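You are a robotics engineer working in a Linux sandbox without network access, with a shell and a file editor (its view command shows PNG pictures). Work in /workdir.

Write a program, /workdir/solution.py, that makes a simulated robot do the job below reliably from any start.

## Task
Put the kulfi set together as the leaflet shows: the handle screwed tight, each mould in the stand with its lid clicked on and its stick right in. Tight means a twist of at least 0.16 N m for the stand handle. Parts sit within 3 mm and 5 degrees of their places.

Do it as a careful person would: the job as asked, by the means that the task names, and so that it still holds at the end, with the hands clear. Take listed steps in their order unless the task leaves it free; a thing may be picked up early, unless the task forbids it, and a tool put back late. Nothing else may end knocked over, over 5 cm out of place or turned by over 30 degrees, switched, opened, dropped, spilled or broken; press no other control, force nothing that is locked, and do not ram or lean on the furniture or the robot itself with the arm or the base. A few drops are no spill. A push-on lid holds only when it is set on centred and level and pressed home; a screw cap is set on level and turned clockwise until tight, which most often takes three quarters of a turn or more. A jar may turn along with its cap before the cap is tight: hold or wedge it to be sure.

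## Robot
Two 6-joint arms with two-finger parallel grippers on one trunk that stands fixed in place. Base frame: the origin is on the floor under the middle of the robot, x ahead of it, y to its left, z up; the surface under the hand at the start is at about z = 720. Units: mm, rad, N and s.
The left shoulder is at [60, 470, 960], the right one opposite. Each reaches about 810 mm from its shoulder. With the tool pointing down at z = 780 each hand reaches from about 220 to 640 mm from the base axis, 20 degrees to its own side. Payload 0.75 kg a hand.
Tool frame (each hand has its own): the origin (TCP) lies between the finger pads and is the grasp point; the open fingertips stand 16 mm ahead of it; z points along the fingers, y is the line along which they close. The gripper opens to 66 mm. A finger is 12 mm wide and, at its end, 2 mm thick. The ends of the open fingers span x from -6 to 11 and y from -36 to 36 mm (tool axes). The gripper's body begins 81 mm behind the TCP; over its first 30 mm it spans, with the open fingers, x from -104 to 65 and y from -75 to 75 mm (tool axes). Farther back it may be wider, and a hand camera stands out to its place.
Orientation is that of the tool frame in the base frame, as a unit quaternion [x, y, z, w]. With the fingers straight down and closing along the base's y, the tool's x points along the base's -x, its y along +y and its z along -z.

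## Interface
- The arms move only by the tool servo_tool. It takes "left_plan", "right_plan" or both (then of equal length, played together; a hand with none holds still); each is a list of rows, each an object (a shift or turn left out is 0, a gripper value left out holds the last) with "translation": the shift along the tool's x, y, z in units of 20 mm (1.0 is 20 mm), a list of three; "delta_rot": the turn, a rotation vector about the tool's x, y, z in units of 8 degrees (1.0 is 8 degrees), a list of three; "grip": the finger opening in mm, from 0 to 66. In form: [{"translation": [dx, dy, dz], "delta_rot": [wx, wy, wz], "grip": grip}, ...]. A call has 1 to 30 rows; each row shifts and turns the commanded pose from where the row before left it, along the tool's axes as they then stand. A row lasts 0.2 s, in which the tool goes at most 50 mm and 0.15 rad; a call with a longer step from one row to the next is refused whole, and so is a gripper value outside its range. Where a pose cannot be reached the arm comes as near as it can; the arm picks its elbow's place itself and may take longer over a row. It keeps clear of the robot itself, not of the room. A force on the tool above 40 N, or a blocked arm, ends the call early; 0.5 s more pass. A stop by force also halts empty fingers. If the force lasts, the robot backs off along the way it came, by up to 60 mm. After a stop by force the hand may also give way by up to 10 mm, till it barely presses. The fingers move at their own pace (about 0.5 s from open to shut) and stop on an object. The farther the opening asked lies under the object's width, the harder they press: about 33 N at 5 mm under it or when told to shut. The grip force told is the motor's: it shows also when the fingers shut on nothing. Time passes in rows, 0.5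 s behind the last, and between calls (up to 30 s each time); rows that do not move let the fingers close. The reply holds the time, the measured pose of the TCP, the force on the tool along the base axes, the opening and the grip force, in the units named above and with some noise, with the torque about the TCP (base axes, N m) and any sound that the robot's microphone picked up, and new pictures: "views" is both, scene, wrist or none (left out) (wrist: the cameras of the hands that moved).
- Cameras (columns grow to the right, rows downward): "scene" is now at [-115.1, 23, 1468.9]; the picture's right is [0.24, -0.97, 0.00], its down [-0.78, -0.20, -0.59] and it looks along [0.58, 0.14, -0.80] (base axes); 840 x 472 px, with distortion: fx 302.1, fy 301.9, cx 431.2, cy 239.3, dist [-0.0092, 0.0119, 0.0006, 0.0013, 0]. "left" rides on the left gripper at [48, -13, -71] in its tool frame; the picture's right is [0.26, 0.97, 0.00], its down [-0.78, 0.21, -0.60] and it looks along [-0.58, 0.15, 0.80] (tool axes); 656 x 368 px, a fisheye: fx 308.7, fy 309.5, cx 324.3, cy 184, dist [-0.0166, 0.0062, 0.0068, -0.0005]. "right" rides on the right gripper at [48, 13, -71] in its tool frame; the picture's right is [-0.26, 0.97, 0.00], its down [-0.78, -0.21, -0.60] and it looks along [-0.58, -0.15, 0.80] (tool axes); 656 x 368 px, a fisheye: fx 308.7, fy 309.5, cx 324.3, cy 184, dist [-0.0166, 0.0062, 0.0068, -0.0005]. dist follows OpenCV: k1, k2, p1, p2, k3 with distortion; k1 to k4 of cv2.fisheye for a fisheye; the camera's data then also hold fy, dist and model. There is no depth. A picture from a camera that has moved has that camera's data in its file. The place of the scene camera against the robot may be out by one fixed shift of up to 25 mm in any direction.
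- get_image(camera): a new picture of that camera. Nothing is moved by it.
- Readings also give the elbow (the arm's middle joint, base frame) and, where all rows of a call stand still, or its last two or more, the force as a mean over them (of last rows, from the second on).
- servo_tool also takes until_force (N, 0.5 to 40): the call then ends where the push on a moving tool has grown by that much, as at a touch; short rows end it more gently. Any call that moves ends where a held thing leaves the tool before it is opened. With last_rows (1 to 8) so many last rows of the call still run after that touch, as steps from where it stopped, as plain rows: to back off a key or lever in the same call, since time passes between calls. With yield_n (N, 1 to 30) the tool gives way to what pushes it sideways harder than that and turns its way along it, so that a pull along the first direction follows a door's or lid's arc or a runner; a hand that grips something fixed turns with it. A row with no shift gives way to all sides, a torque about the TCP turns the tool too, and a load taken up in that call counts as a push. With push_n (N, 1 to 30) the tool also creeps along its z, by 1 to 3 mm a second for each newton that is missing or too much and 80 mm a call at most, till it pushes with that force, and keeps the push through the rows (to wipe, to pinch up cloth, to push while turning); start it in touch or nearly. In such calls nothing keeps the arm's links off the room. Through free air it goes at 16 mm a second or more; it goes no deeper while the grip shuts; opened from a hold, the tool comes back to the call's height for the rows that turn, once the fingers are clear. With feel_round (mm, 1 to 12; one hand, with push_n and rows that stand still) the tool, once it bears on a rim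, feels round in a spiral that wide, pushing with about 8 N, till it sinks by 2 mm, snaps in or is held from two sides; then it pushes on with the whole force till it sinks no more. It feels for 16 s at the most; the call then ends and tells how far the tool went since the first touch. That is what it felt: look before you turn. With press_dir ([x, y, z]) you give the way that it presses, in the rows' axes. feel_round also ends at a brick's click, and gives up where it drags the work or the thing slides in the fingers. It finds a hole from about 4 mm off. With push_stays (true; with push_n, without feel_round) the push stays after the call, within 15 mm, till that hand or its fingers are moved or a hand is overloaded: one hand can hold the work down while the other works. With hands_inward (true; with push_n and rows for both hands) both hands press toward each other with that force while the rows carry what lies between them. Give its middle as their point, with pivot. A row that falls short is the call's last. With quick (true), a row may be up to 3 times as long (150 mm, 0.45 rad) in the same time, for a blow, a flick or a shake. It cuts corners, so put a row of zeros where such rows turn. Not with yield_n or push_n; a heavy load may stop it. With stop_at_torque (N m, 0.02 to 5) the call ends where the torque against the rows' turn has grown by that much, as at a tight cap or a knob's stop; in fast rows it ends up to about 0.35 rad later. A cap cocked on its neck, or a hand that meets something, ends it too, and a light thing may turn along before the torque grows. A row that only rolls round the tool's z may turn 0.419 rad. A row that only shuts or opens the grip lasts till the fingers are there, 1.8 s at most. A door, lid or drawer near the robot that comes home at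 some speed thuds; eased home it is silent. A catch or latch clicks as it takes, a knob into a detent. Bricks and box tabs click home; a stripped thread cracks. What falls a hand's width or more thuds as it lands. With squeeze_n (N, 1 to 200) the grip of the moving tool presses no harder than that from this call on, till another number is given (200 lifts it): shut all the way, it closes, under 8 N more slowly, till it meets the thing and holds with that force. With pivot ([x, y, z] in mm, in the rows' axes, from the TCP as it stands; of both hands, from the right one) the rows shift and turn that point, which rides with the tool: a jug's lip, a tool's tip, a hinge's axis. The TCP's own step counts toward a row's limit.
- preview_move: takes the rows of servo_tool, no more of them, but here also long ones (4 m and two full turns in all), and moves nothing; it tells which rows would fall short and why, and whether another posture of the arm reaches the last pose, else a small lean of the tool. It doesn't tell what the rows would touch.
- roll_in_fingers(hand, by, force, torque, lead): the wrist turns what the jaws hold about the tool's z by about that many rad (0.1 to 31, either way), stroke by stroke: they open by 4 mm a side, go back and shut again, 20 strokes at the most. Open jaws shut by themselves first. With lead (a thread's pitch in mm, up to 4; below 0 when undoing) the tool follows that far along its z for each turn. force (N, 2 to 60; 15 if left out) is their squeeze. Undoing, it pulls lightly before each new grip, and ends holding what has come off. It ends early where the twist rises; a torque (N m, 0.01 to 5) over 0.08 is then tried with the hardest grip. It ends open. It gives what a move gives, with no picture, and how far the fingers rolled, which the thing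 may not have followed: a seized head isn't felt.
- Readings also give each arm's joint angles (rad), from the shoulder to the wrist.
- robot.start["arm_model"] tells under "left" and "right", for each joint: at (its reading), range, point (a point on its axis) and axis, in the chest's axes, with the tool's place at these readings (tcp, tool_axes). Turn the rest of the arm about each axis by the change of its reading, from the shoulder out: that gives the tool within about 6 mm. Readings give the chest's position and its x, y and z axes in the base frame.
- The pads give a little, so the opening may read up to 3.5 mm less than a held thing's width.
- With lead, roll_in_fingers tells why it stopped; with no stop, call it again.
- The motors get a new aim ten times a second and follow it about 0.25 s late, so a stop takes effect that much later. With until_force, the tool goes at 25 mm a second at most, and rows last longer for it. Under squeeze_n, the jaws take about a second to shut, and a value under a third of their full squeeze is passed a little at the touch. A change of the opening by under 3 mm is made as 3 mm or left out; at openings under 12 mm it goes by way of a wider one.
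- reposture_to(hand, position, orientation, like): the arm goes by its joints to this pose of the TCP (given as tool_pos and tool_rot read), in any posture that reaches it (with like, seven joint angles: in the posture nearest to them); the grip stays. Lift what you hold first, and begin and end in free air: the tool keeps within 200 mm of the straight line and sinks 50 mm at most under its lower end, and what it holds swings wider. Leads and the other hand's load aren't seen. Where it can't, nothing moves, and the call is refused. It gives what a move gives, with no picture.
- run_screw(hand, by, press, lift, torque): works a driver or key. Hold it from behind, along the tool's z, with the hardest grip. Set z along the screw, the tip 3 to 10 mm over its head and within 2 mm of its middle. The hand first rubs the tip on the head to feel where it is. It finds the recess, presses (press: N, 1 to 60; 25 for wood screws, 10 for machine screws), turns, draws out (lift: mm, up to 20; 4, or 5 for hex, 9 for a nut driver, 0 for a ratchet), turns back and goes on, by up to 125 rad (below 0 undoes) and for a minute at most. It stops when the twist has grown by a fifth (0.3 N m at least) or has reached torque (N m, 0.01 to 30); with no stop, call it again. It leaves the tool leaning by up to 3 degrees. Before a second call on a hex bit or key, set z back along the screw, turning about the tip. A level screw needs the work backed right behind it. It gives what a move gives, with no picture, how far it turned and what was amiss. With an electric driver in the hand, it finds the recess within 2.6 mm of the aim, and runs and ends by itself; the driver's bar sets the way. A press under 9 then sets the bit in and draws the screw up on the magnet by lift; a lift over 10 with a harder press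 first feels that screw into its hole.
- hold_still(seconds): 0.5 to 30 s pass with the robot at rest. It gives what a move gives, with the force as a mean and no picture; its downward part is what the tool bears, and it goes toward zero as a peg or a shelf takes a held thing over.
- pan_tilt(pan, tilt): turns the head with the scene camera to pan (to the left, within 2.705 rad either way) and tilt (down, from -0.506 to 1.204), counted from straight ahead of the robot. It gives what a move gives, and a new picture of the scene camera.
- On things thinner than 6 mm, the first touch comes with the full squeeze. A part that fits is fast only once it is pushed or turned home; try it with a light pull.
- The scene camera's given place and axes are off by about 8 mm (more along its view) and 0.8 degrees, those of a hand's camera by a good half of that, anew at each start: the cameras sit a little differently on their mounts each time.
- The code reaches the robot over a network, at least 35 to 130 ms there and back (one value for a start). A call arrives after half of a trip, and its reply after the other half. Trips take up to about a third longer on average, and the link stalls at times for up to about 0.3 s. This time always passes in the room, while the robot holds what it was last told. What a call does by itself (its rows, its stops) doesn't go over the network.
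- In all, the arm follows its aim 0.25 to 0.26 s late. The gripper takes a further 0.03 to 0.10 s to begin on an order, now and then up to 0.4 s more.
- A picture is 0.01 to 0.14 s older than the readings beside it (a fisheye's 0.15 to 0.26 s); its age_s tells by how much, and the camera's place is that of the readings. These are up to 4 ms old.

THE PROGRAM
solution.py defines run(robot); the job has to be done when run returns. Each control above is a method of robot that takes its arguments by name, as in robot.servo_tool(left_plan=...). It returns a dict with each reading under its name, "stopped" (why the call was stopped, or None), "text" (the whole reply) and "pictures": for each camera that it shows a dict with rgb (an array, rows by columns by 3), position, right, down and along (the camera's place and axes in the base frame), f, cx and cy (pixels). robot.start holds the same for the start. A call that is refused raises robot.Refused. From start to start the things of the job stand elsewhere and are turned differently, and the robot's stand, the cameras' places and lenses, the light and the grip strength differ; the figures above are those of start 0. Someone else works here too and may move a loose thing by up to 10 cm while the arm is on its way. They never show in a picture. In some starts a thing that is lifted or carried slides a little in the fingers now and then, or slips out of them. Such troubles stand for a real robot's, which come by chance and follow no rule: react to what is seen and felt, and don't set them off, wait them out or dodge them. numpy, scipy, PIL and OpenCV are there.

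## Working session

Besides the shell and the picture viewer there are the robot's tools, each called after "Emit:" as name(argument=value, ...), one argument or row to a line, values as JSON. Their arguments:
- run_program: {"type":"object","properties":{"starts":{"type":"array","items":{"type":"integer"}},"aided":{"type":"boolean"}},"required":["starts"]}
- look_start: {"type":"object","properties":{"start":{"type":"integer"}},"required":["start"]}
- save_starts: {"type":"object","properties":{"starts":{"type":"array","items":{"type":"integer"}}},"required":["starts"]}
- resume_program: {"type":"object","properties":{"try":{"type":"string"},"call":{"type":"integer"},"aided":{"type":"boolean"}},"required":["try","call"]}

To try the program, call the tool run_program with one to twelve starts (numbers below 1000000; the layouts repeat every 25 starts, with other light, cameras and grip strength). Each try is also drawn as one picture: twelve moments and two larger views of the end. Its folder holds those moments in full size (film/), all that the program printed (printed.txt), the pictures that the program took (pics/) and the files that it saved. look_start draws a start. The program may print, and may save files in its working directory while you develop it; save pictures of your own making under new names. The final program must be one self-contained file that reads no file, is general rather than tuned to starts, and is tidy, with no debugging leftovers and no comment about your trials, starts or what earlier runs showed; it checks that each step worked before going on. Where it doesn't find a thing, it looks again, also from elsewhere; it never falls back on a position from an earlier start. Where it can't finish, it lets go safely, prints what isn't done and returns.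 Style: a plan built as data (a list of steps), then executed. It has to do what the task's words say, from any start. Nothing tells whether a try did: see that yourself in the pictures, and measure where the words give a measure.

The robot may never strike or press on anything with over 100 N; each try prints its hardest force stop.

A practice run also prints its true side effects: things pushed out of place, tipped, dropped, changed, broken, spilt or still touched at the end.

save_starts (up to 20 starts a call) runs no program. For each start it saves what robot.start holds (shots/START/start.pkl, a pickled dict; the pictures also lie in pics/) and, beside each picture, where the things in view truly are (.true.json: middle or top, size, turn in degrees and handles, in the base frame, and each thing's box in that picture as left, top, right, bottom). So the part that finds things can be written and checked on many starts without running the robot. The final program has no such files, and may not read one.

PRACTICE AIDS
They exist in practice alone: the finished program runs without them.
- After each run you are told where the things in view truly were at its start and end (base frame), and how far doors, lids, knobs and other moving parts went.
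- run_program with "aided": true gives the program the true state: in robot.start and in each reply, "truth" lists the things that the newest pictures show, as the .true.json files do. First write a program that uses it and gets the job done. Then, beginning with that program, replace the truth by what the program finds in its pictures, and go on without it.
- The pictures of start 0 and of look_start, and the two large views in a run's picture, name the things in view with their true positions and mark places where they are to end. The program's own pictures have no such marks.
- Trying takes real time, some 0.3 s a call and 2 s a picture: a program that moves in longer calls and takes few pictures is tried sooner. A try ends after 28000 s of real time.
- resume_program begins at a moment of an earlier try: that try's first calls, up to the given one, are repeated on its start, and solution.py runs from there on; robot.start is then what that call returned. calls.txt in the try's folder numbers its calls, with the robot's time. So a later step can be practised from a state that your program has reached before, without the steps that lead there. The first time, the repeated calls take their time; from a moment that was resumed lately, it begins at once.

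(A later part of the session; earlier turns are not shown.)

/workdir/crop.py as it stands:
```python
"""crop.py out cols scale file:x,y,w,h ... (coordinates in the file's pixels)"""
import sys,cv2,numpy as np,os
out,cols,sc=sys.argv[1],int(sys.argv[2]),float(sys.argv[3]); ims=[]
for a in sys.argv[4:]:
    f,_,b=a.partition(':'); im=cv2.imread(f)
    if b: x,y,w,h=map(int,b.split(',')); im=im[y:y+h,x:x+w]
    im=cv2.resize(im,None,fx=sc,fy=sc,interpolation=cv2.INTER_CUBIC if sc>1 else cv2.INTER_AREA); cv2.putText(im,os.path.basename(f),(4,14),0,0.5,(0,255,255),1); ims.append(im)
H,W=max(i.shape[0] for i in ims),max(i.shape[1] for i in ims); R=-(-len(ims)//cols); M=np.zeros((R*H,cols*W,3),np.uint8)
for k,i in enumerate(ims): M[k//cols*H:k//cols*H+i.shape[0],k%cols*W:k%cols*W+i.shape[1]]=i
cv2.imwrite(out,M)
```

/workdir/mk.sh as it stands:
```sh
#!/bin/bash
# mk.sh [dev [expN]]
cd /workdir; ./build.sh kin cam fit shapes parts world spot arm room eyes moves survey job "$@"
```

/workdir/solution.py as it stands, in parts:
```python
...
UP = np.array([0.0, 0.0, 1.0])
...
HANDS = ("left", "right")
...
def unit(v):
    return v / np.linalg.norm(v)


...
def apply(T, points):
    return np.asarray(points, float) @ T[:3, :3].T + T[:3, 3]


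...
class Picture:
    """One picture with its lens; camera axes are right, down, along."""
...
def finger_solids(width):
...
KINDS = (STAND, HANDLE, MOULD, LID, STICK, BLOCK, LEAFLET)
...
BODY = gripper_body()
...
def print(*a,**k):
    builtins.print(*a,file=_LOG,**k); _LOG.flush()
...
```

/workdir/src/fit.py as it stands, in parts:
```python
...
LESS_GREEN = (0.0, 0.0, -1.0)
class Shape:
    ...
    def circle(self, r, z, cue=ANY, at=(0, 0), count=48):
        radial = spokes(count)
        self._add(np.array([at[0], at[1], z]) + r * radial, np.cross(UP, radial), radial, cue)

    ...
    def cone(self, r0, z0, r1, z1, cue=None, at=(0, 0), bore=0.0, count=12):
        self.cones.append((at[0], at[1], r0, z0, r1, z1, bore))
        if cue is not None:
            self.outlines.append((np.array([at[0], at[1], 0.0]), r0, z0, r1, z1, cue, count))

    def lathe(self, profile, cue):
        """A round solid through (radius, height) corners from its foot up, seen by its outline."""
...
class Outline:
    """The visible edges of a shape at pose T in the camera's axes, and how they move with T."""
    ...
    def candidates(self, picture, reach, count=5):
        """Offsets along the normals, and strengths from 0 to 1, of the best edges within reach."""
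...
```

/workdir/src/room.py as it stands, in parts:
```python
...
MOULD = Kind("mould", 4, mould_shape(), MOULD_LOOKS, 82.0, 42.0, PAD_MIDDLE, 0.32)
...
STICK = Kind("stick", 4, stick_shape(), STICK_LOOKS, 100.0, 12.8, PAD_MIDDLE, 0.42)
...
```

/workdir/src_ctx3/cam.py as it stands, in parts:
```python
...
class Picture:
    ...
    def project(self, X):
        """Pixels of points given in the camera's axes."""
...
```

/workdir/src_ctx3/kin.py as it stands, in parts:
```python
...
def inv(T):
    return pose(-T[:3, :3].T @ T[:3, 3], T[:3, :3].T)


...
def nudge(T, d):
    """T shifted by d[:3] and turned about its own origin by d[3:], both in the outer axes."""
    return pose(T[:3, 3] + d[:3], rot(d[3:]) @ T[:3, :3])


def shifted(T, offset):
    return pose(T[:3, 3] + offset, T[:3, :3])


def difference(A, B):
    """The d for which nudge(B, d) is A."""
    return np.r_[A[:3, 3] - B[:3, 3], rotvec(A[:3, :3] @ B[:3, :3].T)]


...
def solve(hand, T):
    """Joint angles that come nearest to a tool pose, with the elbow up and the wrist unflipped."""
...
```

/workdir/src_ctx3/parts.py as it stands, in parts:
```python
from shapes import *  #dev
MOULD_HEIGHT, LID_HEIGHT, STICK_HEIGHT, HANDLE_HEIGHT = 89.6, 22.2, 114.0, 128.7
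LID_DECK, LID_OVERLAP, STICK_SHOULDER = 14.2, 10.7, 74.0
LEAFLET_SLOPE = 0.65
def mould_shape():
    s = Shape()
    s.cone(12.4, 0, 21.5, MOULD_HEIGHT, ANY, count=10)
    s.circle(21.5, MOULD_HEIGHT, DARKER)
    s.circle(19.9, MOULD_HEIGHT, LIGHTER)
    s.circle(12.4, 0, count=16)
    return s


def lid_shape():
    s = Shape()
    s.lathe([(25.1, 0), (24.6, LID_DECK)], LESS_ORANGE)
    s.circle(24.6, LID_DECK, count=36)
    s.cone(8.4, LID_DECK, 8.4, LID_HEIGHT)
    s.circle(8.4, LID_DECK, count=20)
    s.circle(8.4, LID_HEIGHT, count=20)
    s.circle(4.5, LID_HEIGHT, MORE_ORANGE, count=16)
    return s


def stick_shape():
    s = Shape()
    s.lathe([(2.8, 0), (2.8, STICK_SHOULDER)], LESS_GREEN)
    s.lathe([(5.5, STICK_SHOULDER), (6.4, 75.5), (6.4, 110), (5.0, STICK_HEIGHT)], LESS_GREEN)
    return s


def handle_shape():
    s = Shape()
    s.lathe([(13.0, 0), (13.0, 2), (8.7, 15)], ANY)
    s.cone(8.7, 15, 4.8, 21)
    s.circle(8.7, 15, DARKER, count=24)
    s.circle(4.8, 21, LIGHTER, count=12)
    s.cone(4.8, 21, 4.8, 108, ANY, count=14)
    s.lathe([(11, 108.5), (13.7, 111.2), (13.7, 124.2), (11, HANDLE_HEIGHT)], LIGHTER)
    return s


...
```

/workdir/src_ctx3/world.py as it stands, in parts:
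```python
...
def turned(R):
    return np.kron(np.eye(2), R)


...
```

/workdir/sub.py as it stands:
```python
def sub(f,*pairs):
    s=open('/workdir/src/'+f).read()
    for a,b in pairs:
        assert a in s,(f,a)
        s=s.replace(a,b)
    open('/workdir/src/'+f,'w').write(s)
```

```bash
cd /workdir && d=runs/023_start35; python3 crop.py v/m.png 2 0.62 $d/o0526_right.jpg $d/o0531_left.jpg $d/o0582_right.jpg $d/o0586_left.jpg; grep -v "^    " $d/log.txt | awk '/CHECKPOINT s11/{f=1} /CHECKPOINT s15/{f=0} f' | cut -c1-170
```

```text
  CHECKPOINT s11 call 370 t 629.2
CHOOSE lid right lean 12 pick 0.2 put 0.8
  look 372 right stand n120 s0.72-0.05 x23; lid n139 s0.86-0.05 x8 | 
  look 374 right lid n141 s0.80-0.06 x3 | 
  look 376 right lid n124 s0.67-0.06 x8 | 
  look 382 right lid n100 s0.57-0.10 x1 | 
  look 384 right stand n255 s0.69-0.04 x9; lid n99 s0.64-0.07 x0 | 
  look 386 left stand n425 s0.66-0.03 x5; lid n112 s0.65-0.04 x8 | 
  look 389 left stand n437 s0.66-0.00 x3; lid n118 s0.59-0.00 x7 | 
  EXTRA 398 {'heard': 'snap'}
  look 402 right stand n331 s0.65-0.04 x6; lid n142 s0.80-0.07 x5 | 
  look 403 left lid n141 s0.80-0.04 x1 | 
   ('TRUE', [390.0, -21.0, 818.0], -3.0, 0, [807.0, 829.0], 'est', [393.1, -19.9, 817.4], 0.6)
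FITTED lid 2 [-0.45 -0.12 -0.11] [0.01 0.  ] t 680.1
  CHECKPOINT s12 call 403 t 680.1
CHOOSE lid right lean -12 pick 0.6 put 4.7
STAND [334.47  -8.3 ] [  6.47 -24.15   1.57] 10.0 []
  look 407 right stand n200 s0.62-0.05 x0; handle n123 s0.62-0.04 x2 | 
  look 409 right stand n226 s0.60-0.04 x2; handle n128 s0.57-0.05 x2 | 
  look 411 right stand n239 s0.61-0.03 x1; handle n128 s0.52-0.05 x3 | 
lifted t 703.9 tcp [335.16  -7.72 905.7 ] F [ -6.  -11.  -10.8] M [ 0.1  -0.07 -0.13] w 26.6 lag [  3.  10. -10.   4.   1.   1.]
carried t 708.3 tcp [342.25 -32.72 908.32] F [-10.2 -12.5  -9.5] M [ 0.01 -0.08 -0.11] w 26.6 lag [ -5.  14. -10.   7.   2.  -7.]
down t 711.7 tcp [341.28 -34.13 896.55] F [ -9.7 -16.5   2.8] M [0.14 0.01 0.16] w 26.6 lag [  8.  18. -11.   7.  -9.   4.]
  look 421 right stand n161 s0.57-0.09 x2 | 
   ('TRUE', [335.0, -39.0, 754.0], -146.0, 0, [720.0, 788.0], 'est', [337.7, -37.4, 753.8], 0.0)
CHOOSE lid right lean 0 pick 0.0 put 0.2
  look 424 right lid n141 s0.79-0.06 x1 | 
  look 426 right lid n137 s0.80-0.05 x3 | 
  look 428 right lid n121 s0.69-0.06 x6 | 
  look 432 right lid n94 s0.60-0.10 x2 | 
  look 434 right stand n200 s0.72-0.06 x15; lid n95 s0.56-0.07 x0 | mould!!,n26,s0.41-0.09,x3
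  look 437 left stand n337 s0.67-0.04 x14; lid n94 s0.75-0.00 x7 | 
  look 440 left stand n337 s0.68-0.00 x11; lid n92 s0.76-0.00 x3 | 
  EXTRA 447 {'heard': 'snap'}
  look 451 right stand n309 s0.61-0.04 x4; lid n142 s0.81-0.07 x1 | 
  look 452 left stand n339 s0.68-0.00 x12; lid n137 s0.79-0.00 x3 | 
   ('TRUE', [276.0, -27.0, 818.0], -155.0, 0, [807.0, 829.0], 'est', [279.1, -27.2, 817.7], 0.6)
FITTED lid 3 [-0.02  0.11 -0.18] [-0.01  0.01] t 762.2
  CHECKPOINT s13 call 452 t 762.2
CHOOSE stick right lean 12 pick 0.2 put 0.0
  look 455 right stick n65 s0.83-0.09 x3 | 
  look 457 right stick n65 s0.84-0.09 x2 | 
  look 459 right stick n68 s0.81-0.08 x3 | 
  look 465 right stick n70 s0.71-0.13 x7 | 
  look 467 right stand n246 s0.60-0.04 x2; stick n67 s0.80-0.10 x0 | 
  look 469 left stand n350 s0.64-0.03 x2; stick n62 s0.82-0.06 x19 | 
  look 472 left stand n349 s0.64-0.00 x1; stick n63 s0.84-0.00 x12 | 
  look 483 right stand n314 s0.65-0.04 x4; stick n49 s0.92-0.13 x1 | 
  look 484 left stand n350 s0.63-0.00 x2; stick n38 s0.93-0.08 x2 | 
   ('TRUE', [324.0, -97.0, 811.0], -33.0, 0, [754.0, 868.0], 'est', [327.0, -95.9, 810.6], 0.2)
FITTED stick 0 [-0.2  -0.12 -0.9 ] [0. 0.] t 812.1
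  CHECKPOINT s14 call 484 t 812.1
CHOOSE stick right lean 12 pick 0.1 put 0.1
  look 486 right stick n65 s0.85-0.09 x2 | 
  look 488 right stick n63 s0.86-0.09 x1 | 
  look 490 right stick n68 s0.82-0.08 x1 | 
  look 493 right stick n64 s0.76-0.13 x9 | 
  look 497 right stand n303 s0.59-0.04 x2; stick n65 s0.82-0.10 x1 | 
  look 499 left stand n388 s0.63-0.03 x3; stick n63 s0.79-0.06 x27 | 
  look 502 left stand n382 s0.63-0.00 x2; stick n62 s0.84-0.00 x13 | 
  look 513 right stand n366 s0.64-0.04 x5; stick n39 s0.94-0.14 x1 | 
  look 514 left stick n37 s0.93-0.08 x3 | 
   ('TRUE', [277.0, -28.0, 811.0], -76.0, 0, [754.0, 868.0], 'est', [279.3, -27.3, 810.7], 0.2)
FITTED stick 3 [-0.16  0.34 -0.62] [-0. -0.] t 861.3
```

View /workdir/v/m.png

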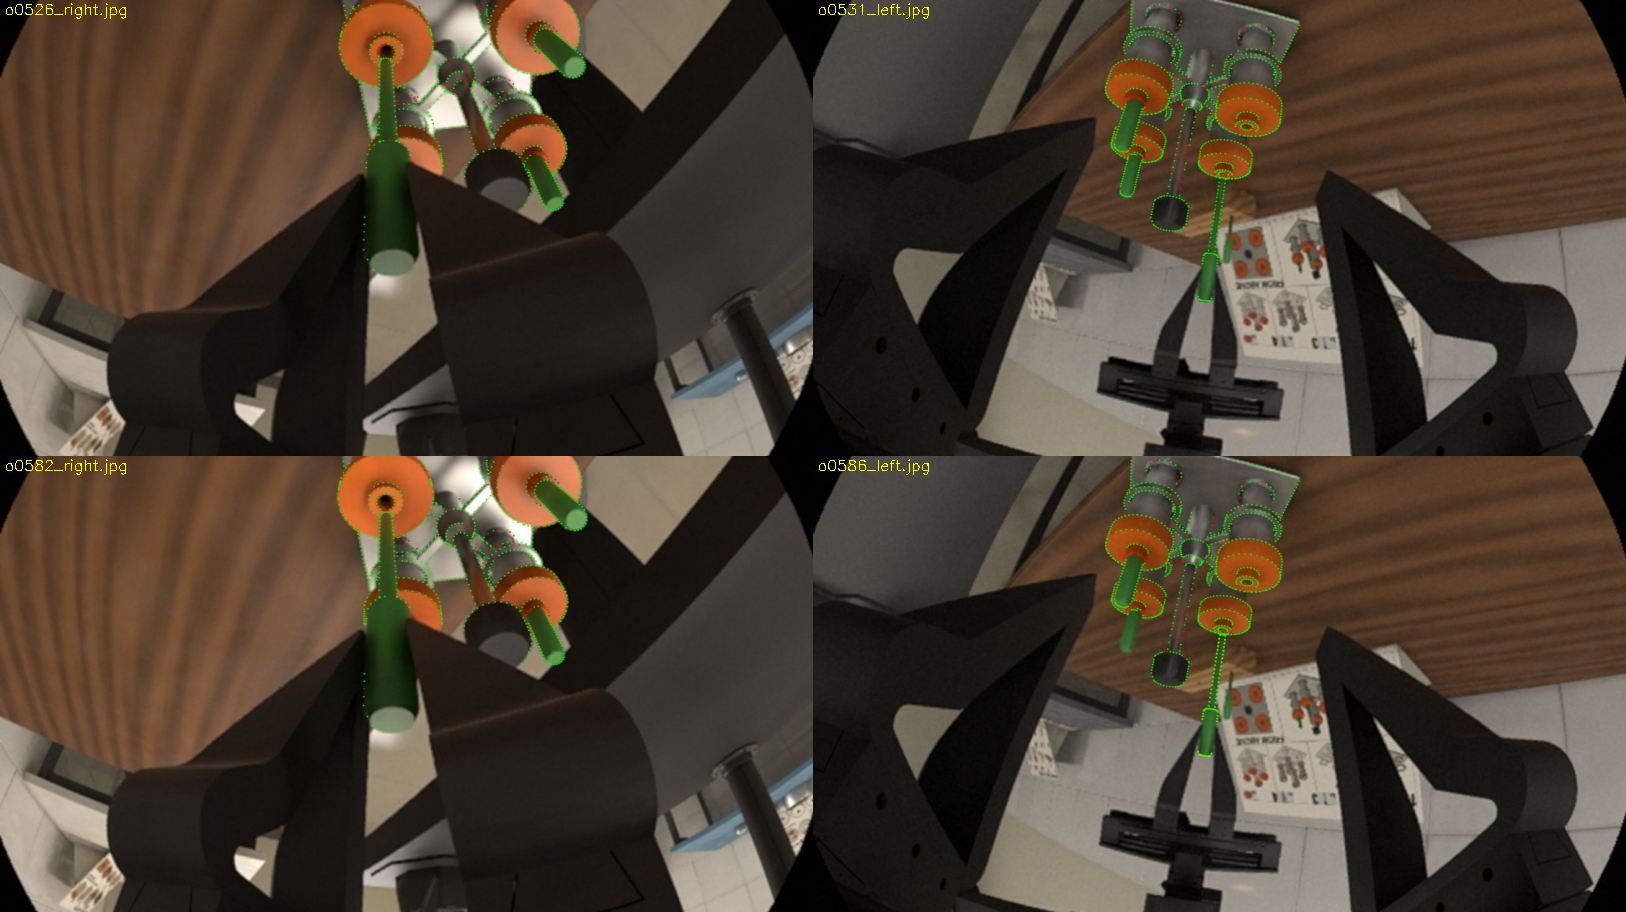

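```bash
cd /workdir && for s in 39 31 30 34 27; do echo "== $s"; grep -v "CHECKP" runs/023_start$s/log.txt | grep -B4 -A3 "TROUBLE" | grep -v "^    miss\|^--" | cut -c1-200 | head -34; done; echo == 36; tail -22 runs/023_start36/log.txt | head -8 | cut -c1-150
```

```text
== 39
  look 123 right stand n778 s0.58-0.04 x1; handle n118 s0.64-0.04 x1 | 
  foot [ 0.01  0.01 54.21] twist 0.30 ('TRUE', [416.0, 141.0, 839.0], -124.0, 0, [774.0, 903.0], 'est', [416.0, 134.8, 837.5], 0.2) ('TRUE', [416.0, 141.0, 754.0], 168.0, 0, [720.0, 788.0], 'est', [41
CHOOSE mould right lean 35 pick 1.0 put 0.0
  short [295.52 137.96 868.64] [285.49 134.77 849.18] [-0.   -0.01 -0.02 -0.02 -0.01  0.01] [ 0.   -0.01 -0.01  0.01  0.   -0.01]
TROUBLE 127 t 241.5 put mould 1 in the stand: the right arm fell short
CHOOSE mould right lean 35 pick 1.0 put 0.0
  short [295.52 137.96 868.64] [293.69 131.83 847.81] [-0.   -0.04 -0.02 -0.01 -0.01  0.01] [ 0. -0.  0.  0.  0.  0.]
TROUBLE 129 t 245.5 put mould 1 in the stand: the right arm fell short
CHOOSE mould right lean 35 pick 1.0 put 0.0
  short [295.52 137.96 868.64] [293.78 133.07 847.72] [ 0.   -0.04 -0.01  0.   -0.01  0.  ] [ 0. -0.  0.  0.  0.  0.]
TROUBLE 131 t 249.4 put mould 1 in the stand: the right arm fell short
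CHOOSE mould right lean 35 pick 1.0 put 0.0
  short [295.52 137.96 868.64] [292.96 133.61 849.19] [-0.   -0.04 -0.01  0.   -0.01  0.  ] [ 0. -0.  0.  0.  0.  0.]
TROUBLE 133 t 253.3 put mould 1 in the stand: the right arm fell short
CHOOSE mould right lean 35 pick 1.0 put 0.0
  look 136 right stand n691 s0.66-0.03 x6; mould n117 s0.79-0.06 x6 | mould!!,n95,s0.35-0.00,x4
  look 138 right stand n648 s0.66-0.02 x6; mould n115 s0.77-0.06 x2 | 
FITTED mould 3 [ 0.54  0.48 -0.15] [-0.  0.] t 476.1
CHOOSE lid left lean 12 pick 0.0 put 0.0
  look 277 left lid n141 s0.81-0.06 x3 | 
  look 279 left lid!! n140 s0.05-0.06 x2; lid!! n135 s0.07-0.09 x2; lid!! n135 s0.07-0.11 x1 | 
TROUBLE 279 t 491.2 click lid 1 on: the lid is not where it was
  spot lid 1.00 ('TRUE', [348.0, 9.0, 731.0], -62.0, 0, [720.0, 742.0], 'est', [346.0, 2.0, 730.8], 0.1)
  look 286 left stand n189 s0.67-0.05 x9; lid n142 s0.76-0.09 x1 | mould!!,n22,s0.40-0.10,x1
CHOOSE lid left lean 12 pick 0.2 put 0.0
== 31
  look 359 right stand n293 s0.64-0.04 x12 | 
   ('TRUE', [377.0, -11.0, 754.0], 63.0, 0, [720.0, 788.0], 'est', [382.8, -12.5, 753.2], 0.1)
CHOOSE lid right lean 12 pick 0.1 put 0.0
  look 362 right stand n123 s0.77-0.06 x5; lid!! n139 s0.03-0.05 x0; lid!! n140 s0.03-0.09 x0; lid!! n136 s0.07-0.11 x8 | 
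TROUBLE 362 t 608.9 click lid 3 on: the lid is not where it was
  spot lid 0.92 ('TRUE', [370.0, -246.0, 731.0], -84.0, 0, [720.0, 742.0], 'est', [372.0, -248.0, 730.0], 0.1)
  look 369 right lid n140 s0.82-0.09 x1 | 
CHOOSE lid right lean 0 pick 0.0 put 0.1
== 30
  look 340 right lid n90 s0.55-0.11 x1 | 
  EXTRA 341 {'stopped in row 14 (right hand)': 'the held thing left the tool; the commanded pose is now the measured one'}
TROUBLE 342 t 581.8 click lid 2 on: stopped in row 14 (right hand): the held thing left the tool; the commanded pose is now the measured one
the lid has slipped out of the fingers
  spot lid 0.94 ('TRUE', [420.0, -188.0, 731.0], -98.0, 0, [720.0, 742.0], 'est', [420.6, -186.7, 732.1], 0.1)
  look 350 right lid n141 s0.84-0.09 x1 | 
== 34
lifted t 70.9 tcp [452.2    2.37 802.75] F [  8.9 -11.5  -8.1] M [0.14 0.09 0.1 ] w 7.0 lag [ -3. -12.   8.  -4.  -2.   4.]
  EXTRA 39 {'stopped in row 11 (left hand)': 'the held thing left the tool; the commanded pose is now the measured one'}
TROUBLE 40 t 75.1 have the stand within reach: stopped in row 11 (left hand): the held thing left the tool; the commanded pose is now the measured one
STAND [455.24  -0.54] [-40.    69.28   0.26] 10.0 []
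  look 44 left stand!! n494 s0.07-0.03 x1; stand!! n475 s0.08-0.06 x1; stand!! n464 s0.08-0.07 x1 | 
TROUBLE 44 t 80.8 have the stand within reach: the stand is not where it was
  spot stand 0.83 ('TRUE', [417.0, 63.0, 754.0], 83.0, 0, [720.0, 788.0], 'est', [416.7, 66.2, 752.6], 0.0)
  look 51 left stand n801 s0.67-0.04 x4 | 
CHOOSE handle left lean 12 pick 0.0 put 0.0
    lower -1.5 [ 0.43  0.44 -1.48] [-8.6 -9.9 -2.6]
    lower -6 [ 1.55  2.27 -1.69] [7.3 7.7 6.8]
    lower -12 [ 2.07  3.82 -1.74] [ 5.   5.1 11. ]
TROUBLE 532 t 881.4 put stick 3 in: the stick does not go in
  look 534 right stand n207 s0.61-0.04 x9; stick!! n73 s0.42-0.12 x15; stick n69 s0.78-0.16 x4 | 
  look 535 left stand n324 s0.66-0.00 x2; stick n75 s0.80-0.00 x20 | 
  look 538 left stand n324 s0.67-0.00 x2; stick n75 s0.79-0.00 x29 | 
== 27
  look 265 left stand n430 s0.62-0.04 x4; mould!! n108 s0.28-0.08 x6; mould n109 s0.73-0.13 x17 | 
  look 266 right stand n518 s0.60-0.00 x1; mould n119 s0.42-0.04 x3 | 
   ('TRUE', [357.0, 122.0, 776.0], 145.0, 9, [727.0, 825.0], 'est', [353.4, 120.4, 778.4], 8.4)
FITTED mould 3 [-4.58  1.06  4.47] [ 0.14 -0.04] t 461.6
TROUBLE 266 t 461.6 put mould 3 in the stand: the mould does not sit in its place
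CHOOSE mould left lean 24 pick 0.8 put 0.4
  look 268 left stand n257 s0.61-0.04 x4; mould n110 s0.81-0.05 x2 | 
  look 270 left stand n240 s0.60-0.04 x2; mould n116 s0.81-0.06 x2 | 
== 36
  foot [ 0.03  0.01 54.32] twist 0.00 ('TRUE', [428.0, 49.0, 839.0], -150.0, 0, [774.0, 903.0], 'est', [426.3, 49.7, 837.6], 0.1) ('TRUE', [428.0, 49.
    miss [ 1.  -0.9  5.2]
    miss [-0.4  0.6 -4.1]
    miss [ 1.4 -1.5 10.5]
TWIST running 0.12 [ 0.07  0.16  0.23  0.34  0.22 -0.03  0.19  0.12  0.17  0.09  0.09  0.02  0.03]
rolled False t 219.4 tcp [425.45  50.6  879.15] F [  8.5 -10.8  14.3] M [0.11 0.07 0.14] w 22.2 lag [ 2. 13. 20. -3.  7. 16.]
  look 122 right stand n777 s0.58-0.04 x0; handle n124 s0.62-0.04 x0 | 
  foot [-0.03  0.01 54.18] twist 0.23 ('TRUE', [428.0, 49.0, 839.0], -151.0, 0, [774.0, 903.0], 'est', [426.5, 50.0, 837.5], 0.1) ('TRUE', [428.0, 49.
```

```bash
cd /workdir && cat > fd.py <<'E'
"""fit dumps"""
import pickle,glob,json,os,numpy as np,cv2
import solution as S
from solution import *
import builtins; print=builtins.print
KN={k.name:k for k in KINDS}
def load(d):
    out=[];f=open(d+'/fits.pkl','rb')
    while True:
        try: out.append(pickle.load(f))
        except EOFError: return out
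_pics={}
def pic(d,n):
    if d not in _pics:
        calls=[int(l.split()[0]) for l in open(d+'/calls.txt') if 'get_image' in l or 'pan_tilt' in l]
        fs=sorted((f for f in glob.glob(d+'/pics/*.png') if not os.path.basename(f).startswith('000')),key=lambda f:int(os.path.basename(f).split('_')[0]))
        assert len(fs)==len(calls),(len(fs),len(calls)); _pics[d]=dict(zip(calls,fs))
    f=_pics[d][n]; j=json.load(open(f[:-3]+'json')); j['rgb']=cv2.imread(f)[...,::-1]
    return Picture(j)
def blk(r): return [(finger_solids(a[1]) if isinstance(a,tuple) else BODY if a=='body' else KN[a].shape,b.astype(float),c) for a,b,c in r['bl']]
E
cat runs/023_start35/pics/012_*.json | head -c 600; echo
cat > t23.py <<'E'
from fd import *
import sys
for d in sorted(glob.glob('runs/023_*')):
    R=[r for r in load(d) if r.get('kind')==sys.argv[1] and r['held'] and r['good']]
    own=None;out=[]
    for r in R:
        if np.linalg.norm(apply(r['fit'],KN[sys.argv[1]].grip_height*UP))<110: own=r
        elif own:
            tool=own['cam']@own['bl'][HANDS.index(own['hand'])][1].astype(float)
            dw=r['cam'][:3,:3]@(r['fit'][:3,3]-r['T'][:3,3]); y=unit(tool[:3,1]*(1,1,0)); x=np.cross(y,UP)
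            sight=r['cam'][:3,:3]@unit(r['fit'][:3,3])
            out.append('%s a%.0f x%.0f'%(np.array([dw@x,dw@y,dw[2]]).round(1),np.degrees(np.arctan2(sight@y,-sight@x)),r['sur'])); own=None
    print(d[-2:],' | '.join(out[:4]))
E
python3 t23.py stick; python3 t23.py handle
```

```text
{"position": [359.2, -110.7, 989.3], "right": [-0.518, 0.8551, 0.0203], "down": [0.6494, 0.3776, 0.6601], "along": [0.5569, 0.3552, -0.7508], "f": 308.7, "cx": 324.3, "cy": 184.0, "fy": 309.5, "dist": [-0.0166, 0.0062, 0.0068, -0.0005], "model": "fisheye", "age_s": 0.232}
26 [-0.8 -1.8 -0.4] a-77 x25 | [-0.2 -0.7 -0.8] a-102 x5 | [-1.8 -0.4 -0.1] a-53 x23 | [-1.4 -0.3 -0.2] a-68 x29
27 [-0.4 -1.3  0.2] a-70 x4 | [-0.5 -0.8 -0.8] a-97 x6 | [-1.8  0.  -0. ] a-49 x28 | [-0.4 -0.8  0.2] a-78 x2
28 [-1.2 -0.8  0.1] a-72 x19 | [-2.5 -2.2 -0.4] a-62 x2 | [-1.7 -1.2 -0.2] a-47 x6 | [-1.4 -0.9 -0.3] a-75 x20
29 [-1.  -0.8 -0.4] a-73 x5 | [-5.  -0.7 -2.3] a-13 x29 | [-3.6 -2.8 -0.4] a-61 x1 | [-2.  -0.2  0.2] a-62 x1
30 [-1.6 -0.9  0.5] a-57 x18 | [-1.2 -1.3  0.7] a-27 x13 | [ 0.1 -0.6  0.5] a-18 x2 | [ 1.3 -2.3 -0.5] a-54 x9
31 [-1.2 -1.1 -0.7] a-82 x17 | [-1.6 -1.  -0.8] a-65 x16 | [-1.7 -0.9 -0.3] a-75 x24 | [-1.3 -1.4 -0.3] a-93 x19
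33 
34 [-1.6 -1.1 -0.4] a-66 x18 | [-1.4 -0.9 -0.5] a-72 x23 | [-4.9 -0.  -1.8] a1 x23 | [-4.5  0.1 -1.6] a2 x20
35 [-1.5 -1.2  0.6] a-69 x19 | [-1.8 -1.4 -0.4] a-73 x27 | [-10.3  -0.1  -3. ] a-1 x12 | [-25.8  -0.1  -0.2] a-0 x8
36 
37 [ 1.1 -1.1  1.4] a-17 x18 | [ 3.  -1.1  1. ] a-32 x18 | [-1.2 -1.5  1. ] a-64 x13 | [4.7 0.1 0.6] a50 x20
39 [-2.5 -2.1 -0.2] a-58 x1 | [-1.9 -1.6 -0.3] a-45 x16 | [-2.2  0.8  0.1] a-57 x1 | [-4.1 -0.  -1.3] a-12 x19
26 [-2.1  2.  -2.6] a50 x14
27 [1.6 0.  0.9] a52 x19
28 [3.7 2.4 0.1] a29 x21
29 [3.1 0.8 0.4] a30 x24
30 [-1.5  3.  -1.1] a70 x14
31 [ 0.4 -1.  -0.2] a66 x5
33 [ 7.7 -2.2  0.4] a59 x1
34 [-1.6  2.1 -2.4] a54 x11
35 [-0.2 -1.5 -1.1] a73 x22 | [-0.5 -0.8 -0.2] a70 x4
36 [-0.9  1.  -1.5] a54 x4
37 [-0.4  0.6 -0.9] a56 x2
39 [-0.1  0.  -0.5] a55 x1
```

```bash
cd /workdir && cat > t24.py <<'E'
"""two-view refinement of a held thing's shape"""
from fd import *
import sys
name=sys.argv[1]; K=KN[name]
def basis(P):
    r=np.hypot(P[:,0],P[:,1]); z=P[:,2]; rad=P*(1,1,0)/r[:,None]; up=np.broadcast_to(UP,P.shape)
    at=lambda rr,zz:(abs(r-rr)<.02)&(abs(z-zz)<.02)
    B={}
    prof=sorted({(round(c[2],2),round(c[3],2)) for c in K.shape.cones}|{(round(c[4],2),round(c[5],2)) for c in K.shape.cones}|{(round(np.hypot(*e[:2]),2),round(e[2],2)) for e in K.shape.edges},key=lambda p:p[::-1])
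    corner=np.zeros(len(P),bool)
    for rr,zz in prof: corner|=at(rr,zz)
    for rr,zz in prof:
        w=at(rr,zz)*1.
        for _,r0,z0,r1,z1,_,_ in K.shape.outlines:
            on=(z>z0)&(z<z1)&~corner; u=(z-z0)/(z1-z0)
            if abs(r0-rr)+abs(z0-zz)<.02: w=w+on*(1-u)
            if abs(r1-rr)+abs(z1-zz)<.02: w=w+on*u
        B['r %.2f,%.1f'%(rr,zz)]=rad*w[:,None]; B['z %.2f,%.1f'%(rr,zz)]=up*w[:,None]
    return B
inst=[]
for d in sorted(glob.glob('runs/%s_*'%sys.argv[2])):
    R=[r for r in load(d) if r.get('kind')==name and r['held'] and r['good']]; own=None
    for r in R:
        if np.linalg.norm(apply(r['fit'],K.grip_height*UP))<110: own=r
        elif own: inst.append([[(pic(d,x['n']),x['cam'].copy(),blk(x)) for x in(own,r)],r['cam']@r['fit'],r['cam']@r['fit'],np.zeros(3),own['cam']@own['fit']]); own=None
for I in inst:
    g=K.grip_height*UP; I[0][0][1][:3,3]+=apply(I[1],g)-apply(I[4],g)
p=None
for it,width in enumerate((2.5,2,1.5,1,.8,.7,.7,.7)):
    H=0;g=0;keep=[]
    for I in inst:
        rows=[];ms=[];ws=[]
        for v,(P,cam,bl) in enumerate(I[0]):
            T=inv(cam)@shifted(I[1],I[3]*v); L=Outline(P,K.shape,T,bl); B=basis(L.points)
            Js=np.column_stack([(L.J[:,:3]*(b@T[:3,:3].T)).sum(1) for b in B.values()]+[np.ones(len(L.uv))])
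            if p is None: p=np.zeros(Js.shape[1])
            off,st=L.candidates(P,6); miss=off-(Js@p)[:,None]; near=st*np.exp(-.5*(miss/width)**2); sh=near/(near.sum(1,keepdims=True)+.2)
            Jw=L.J@turned(cam[:3,:3].T); rows.append(np.hstack([Jw,Jw[:,:3]*v,Js])); w=sh.sum(1); ws.append(w); ms.append((sh*miss).sum(1)/np.maximum(w,1e-9))
        A=np.vstack(rows);w=np.concatenate(ws)/.3**2;m=np.concatenate(ms)
        N=(A.T*w)@A;b=A.T@(w*m); pr=1/np.r_[5,5,5,.05,.05,.001,.5,.5,.5]**2; N[:9,:9]+=np.diag(pr); b[:9]-=pr*np.r_[difference(I[1],I[2]),I[3]]
        G=np.linalg.solve(N[:9,:9],np.column_stack([N[:9,9:],b[:9]])); H=H+N[9:,9:]-N[9:,:9]@G[:,:-1]; g=g+b[9:]-N[9:,:9]@G[:,-1]; keep.append((G,np.sqrt((w*m*m).sum()/w.sum())))
    H=H+np.eye(len(p))/.25**2; dp=np.linalg.solve(H,g-p/.25**2); p+=dp
    for I,(G,_) in zip(inst,keep):
        d=G[:,-1]-G[:,:-1]@dp; I[1]=nudge(I[1],d[:6]); I[3]=I[3]+d[6:]
print(len(inst),'rms',np.mean([k[1] for k in keep]),'view offset',np.mean([I[3] for I in inst],0),np.std([I[3] for I in inst],0))
sd=np.sqrt(np.diag(np.linalg.inv(H))); ks=list(B)
for i in range(0,len(ks),2): print(ks[i][2:],'dr %.2f (%.2f) dz %.2f (%.2f)'%(p[i],sd[i],p[i+1],sd[i+1]))
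print('px',p[-1])
E
for k in stick handle lid mould; do echo $k; python3 t24.py $k 023; done
```

```text
stick
48 rms 0.3410388886742211 view offset [-0.59  0.05  0.22] [0.54 0.73 0.42]
2.80,0.0 dr -0.05 (0.01) dz 1.10 (0.11)
2.80,74.0 dr 0.21 (0.01) dz -2.48 (0.11)
5.50,74.0 dr 0.56 (0.03) dz 0.77 (0.11)
6.40,75.5 dr 0.02 (0.01) dz -0.19 (0.11)
6.40,110.0 dr 0.10 (0.02) dz 0.47 (0.12)
5.00,114.0 dr 0.06 (0.02) dz 0.21 (0.10)
px -0.1295928876283425
handle
13 rms 0.43041082448112217 view offset [ 0.2   0.16 -0.79] [0.44 0.76 0.57]
13.00,0.0 dr -0.14 (0.03) dz -0.25 (0.10)
13.00,2.0 dr -0.03 (0.04) dz 0.57 (0.16)
8.70,15.0 dr 0.32 (0.03) dz 0.68 (0.10)
4.80,21.0 dr 0.14 (0.02) dz 0.14 (0.10)
4.80,108.0 dr 0.02 (0.02) dz 0.00 (0.25)
11.00,108.5 dr -0.71 (0.08) dz -0.42 (0.10)
13.70,111.2 dr -0.18 (0.03) dz -0.26 (0.11)
13.70,124.2 dr -0.08 (0.03) dz 0.08 (0.11)
11.00,128.7 dr -0.04 (0.04) dz -0.51 (0.10)
px 0.032420705713241356
lid
40 rms 0.4543694986734888 view offset [-0.21 -0.01  0.64] [0.24 0.41 0.26]
25.10,0.0 dr 0.49 (0.02) dz 0.07 (0.11)
8.40,14.2 dr 0.30 (0.02) dz 0.06 (0.11)
24.60,14.2 dr 0.23 (0.02) dz 0.06 (0.11)
4.50,22.2 dr 0.25 (0.01) dz -0.10 (0.11)
8.40,22.2 dr 0.31 (0.01) dz -0.15 (0.11)
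px -0.29823864996949445
mould
41 rms 0.41996831274412116 view offset [-0.65  0.18  0.51] [0.43 0.53 0.2 ]
12.40,0.0 dr 0.11 (0.02) dz 0.20 (0.14)
19.90,89.6 dr 0.42 (0.01) dz -0.20 (0.14)
21.50,89.6 dr 0.38 (0.01) dz -0.03 (0.14)
px -0.19751700169924055
```

```bash
cd /workdir && cat > t25.py <<'E'
from fd import *
ims=[]
for d,n,z in (('runs/023_start35',526,0),('runs/023_start35',523,0),('runs/023_start35',523,74),('runs/023_start35',469,0),('runs/023_start35',469,74),('runs/023_start35',499,0),('runs/023_start35',499,74),('runs/023_start35',483,74)):
    r=[r for r in load(d) if r.get('kind')=='stick' and r['n']==n and (r['held'] or n==483)][0]; P=pic(d,n)
    u=P.project(apply(r['fit'],z*UP)); h=20 if 'left'==r['hand'] else 32; s=380/(2*h)
    M=np.array([[s,0,190-s*u[0]],[0,s,190-s*u[1]]]); im=cv2.warpAffine(np.uint8(255*(P.rgb[...,::-1]/255)**.7),M,(380,380),flags=cv2.INTER_CUBIC)
    for p in Outline(P,STICK.shape,r['fit'],blk(r)).uv: cv2.circle(im,tuple(int(v) for v in M@np.r_[p,1]),1,(255,255,0),-1)
    ims.append(im)
cv2.imwrite('v/m.png',np.vstack([np.hstack(ims[:4]),np.hstack(ims[4:])]))
E
python3 t25.py
```

```text
(no output)
```

View /workdir/v/m.png

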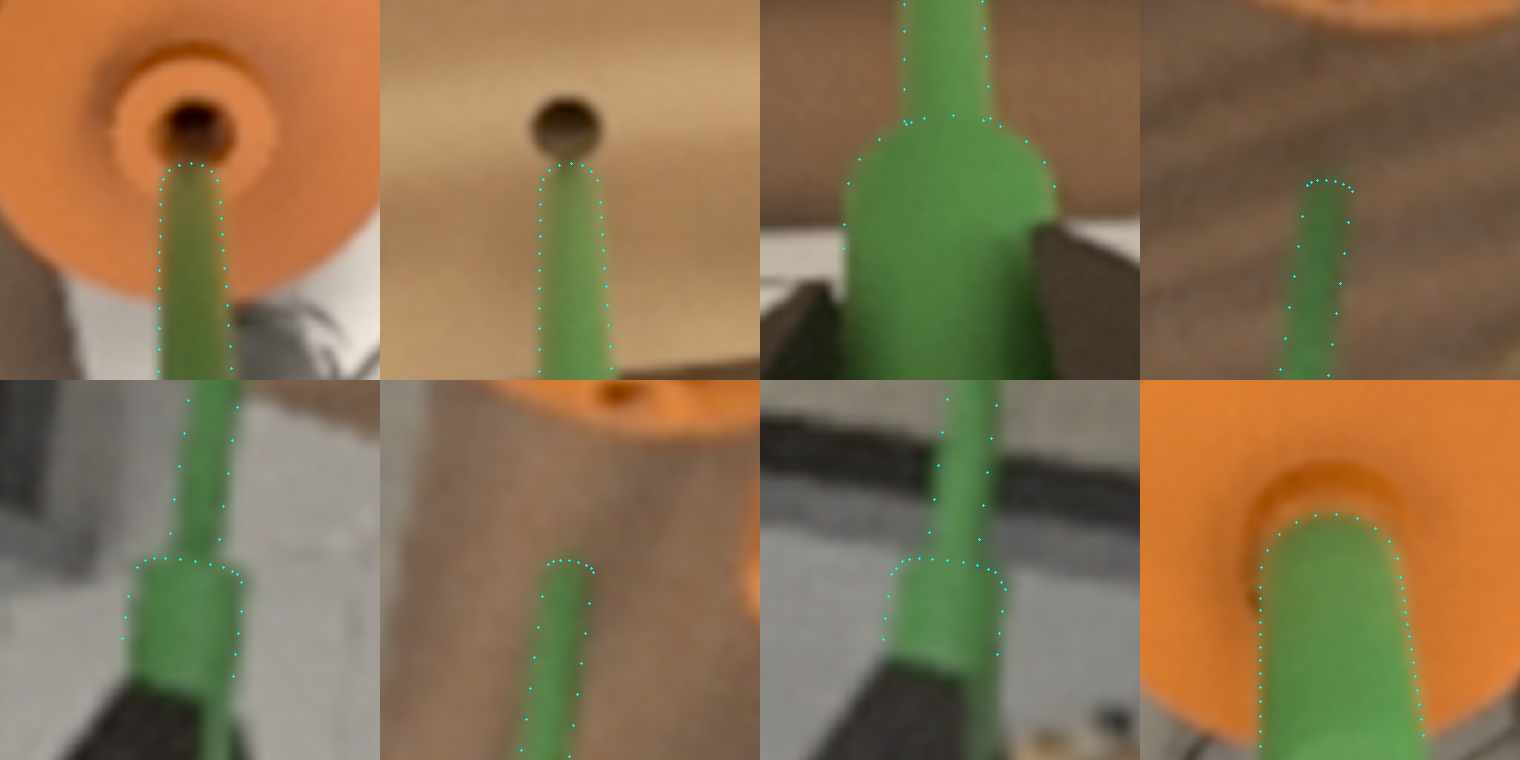

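```bash
cd /workdir && python3 - <<'E'
from sub import sub
sub('parts.py',
("""    s.lathe([(2.8, 0), (2.8, STICK_SHOULDER)], LESS_GREEN)
    s.lathe([(5.5, STICK_SHOULDER), (6.4, 75.5), (6.4, 110), (5.0, STICK_HEIGHT)], LESS_GREEN)""",
"""    s.lathe([(1.8, 0), (3.0, 3.0)], LESS_GREEN)
    s.cone(3.0, 3.0, 3.0, STICK_SHOULDER, LESS_GREEN, count=18)
    s.lathe([(6.5, STICK_SHOULDER), (6.5, 110.5), (5.05, STICK_HEIGHT)], LESS_GREEN)"""),
("14.2, 10.7, 74.0","14.2, 10.7, 75.0"),
("[(25.1, 0), (24.6, LID_DECK)]","[(25.5, 0), (24.8, LID_DECK)]"),("s.circle(24.6,","s.circle(24.8,"),("8.4,","8.65,"),("s.circle(4.5,","s.circle(4.7,"),
("89.6, 22.2, 114.0, 128.7","89.6, 22.1, 114.0, 128.4"),
("12.4, 0","12.5, 0"),("21.5, MOULD","21.85, MOULD"),("19.9, MOULD","20.3, MOULD"),
("[(13.0, 0), (13.0, 2), (8.7, 15)]","[(13.0, 0), (13.0, 3), (9.0, 16)]"),("s.cone(8.7, 15, 4.8, 21)","s.cone(9.0, 16, 5.0, 21.5)"),
("s.circle(8.7, 15,","s.circle(9.0, 16,"),("s.circle(4.8, 21,","s.circle(5.0, 21.5,"),("s.cone(4.8, 21, 4.8, 108,","s.cone(5.0, 21.5, 5.0, 108,"),
("[(11, 108.5), (13.7, 111.2), (13.7, 124.2), (11, HANDLE_HEIGHT)]","[(10.2, 108.2), (13.6, 111.2), (13.6, 124.5), (11, HANDLE_HEIGHT)]"))
E
./mk.sh dev; for k in stick handle lid; do echo $k; python3 t24.py $k 023; done
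```

```text
stick
48 rms 0.29855894220098933 view offset [-0.44  0.06 -0.03] [0.58 0.73 0.51]
1.80,0.0 dr -0.15 (0.05) dz 0.02 (0.12)
3.00,3.0 dr -0.24 (0.01) dz 0.52 (0.12)
3.00,75.0 dr -0.08 (0.01) dz -0.00 (0.25)
6.50,75.0 dr -0.16 (0.01) dz -0.15 (0.11)
6.50,110.5 dr 0.01 (0.02) dz -0.36 (0.12)
5.05,114.0 dr -0.16 (0.03) dz -0.10 (0.11)
px -0.047414732083212854
handle
13 rms 0.42243034837708315 view offset [ 0.3   0.1  -0.81] [0.47 0.76 0.52]
13.00,0.0 dr -0.17 (0.03) dz 0.06 (0.10)
13.00,3.0 dr -0.10 (0.04) dz 0.24 (0.16)
9.00,16.0 dr -0.00 (0.03) dz -0.03 (0.10)
5.00,21.5 dr -0.08 (0.02) dz -0.08 (0.10)
5.00,108.0 dr -0.18 (0.02) dz 0.00 (0.25)
10.20,108.2 dr -0.81 (0.09) dz -0.12 (0.10)
13.60,111.2 dr -0.08 (0.03) dz -0.01 (0.10)
13.60,124.5 dr -0.01 (0.03) dz -0.05 (0.11)
11.00,128.4 dr -0.00 (0.04) dz 0.01 (0.10)
px 0.052842936435771
lid
40 rms 0.45601376415598727 view offset [-0.22 -0.01  0.66] [0.25 0.42 0.26]
25.50,0.0 dr 0.10 (0.02) dz 0.05 (0.11)
8.65,14.2 dr 0.06 (0.02) dz 0.03 (0.11)
24.80,14.2 dr 0.03 (0.02) dz 0.01 (0.11)
4.70,22.1 dr 0.05 (0.01) dz -0.05 (0.11)
8.65,22.1 dr 0.05 (0.01) dz -0.10 (0.11)
px -0.2910843855502447
```

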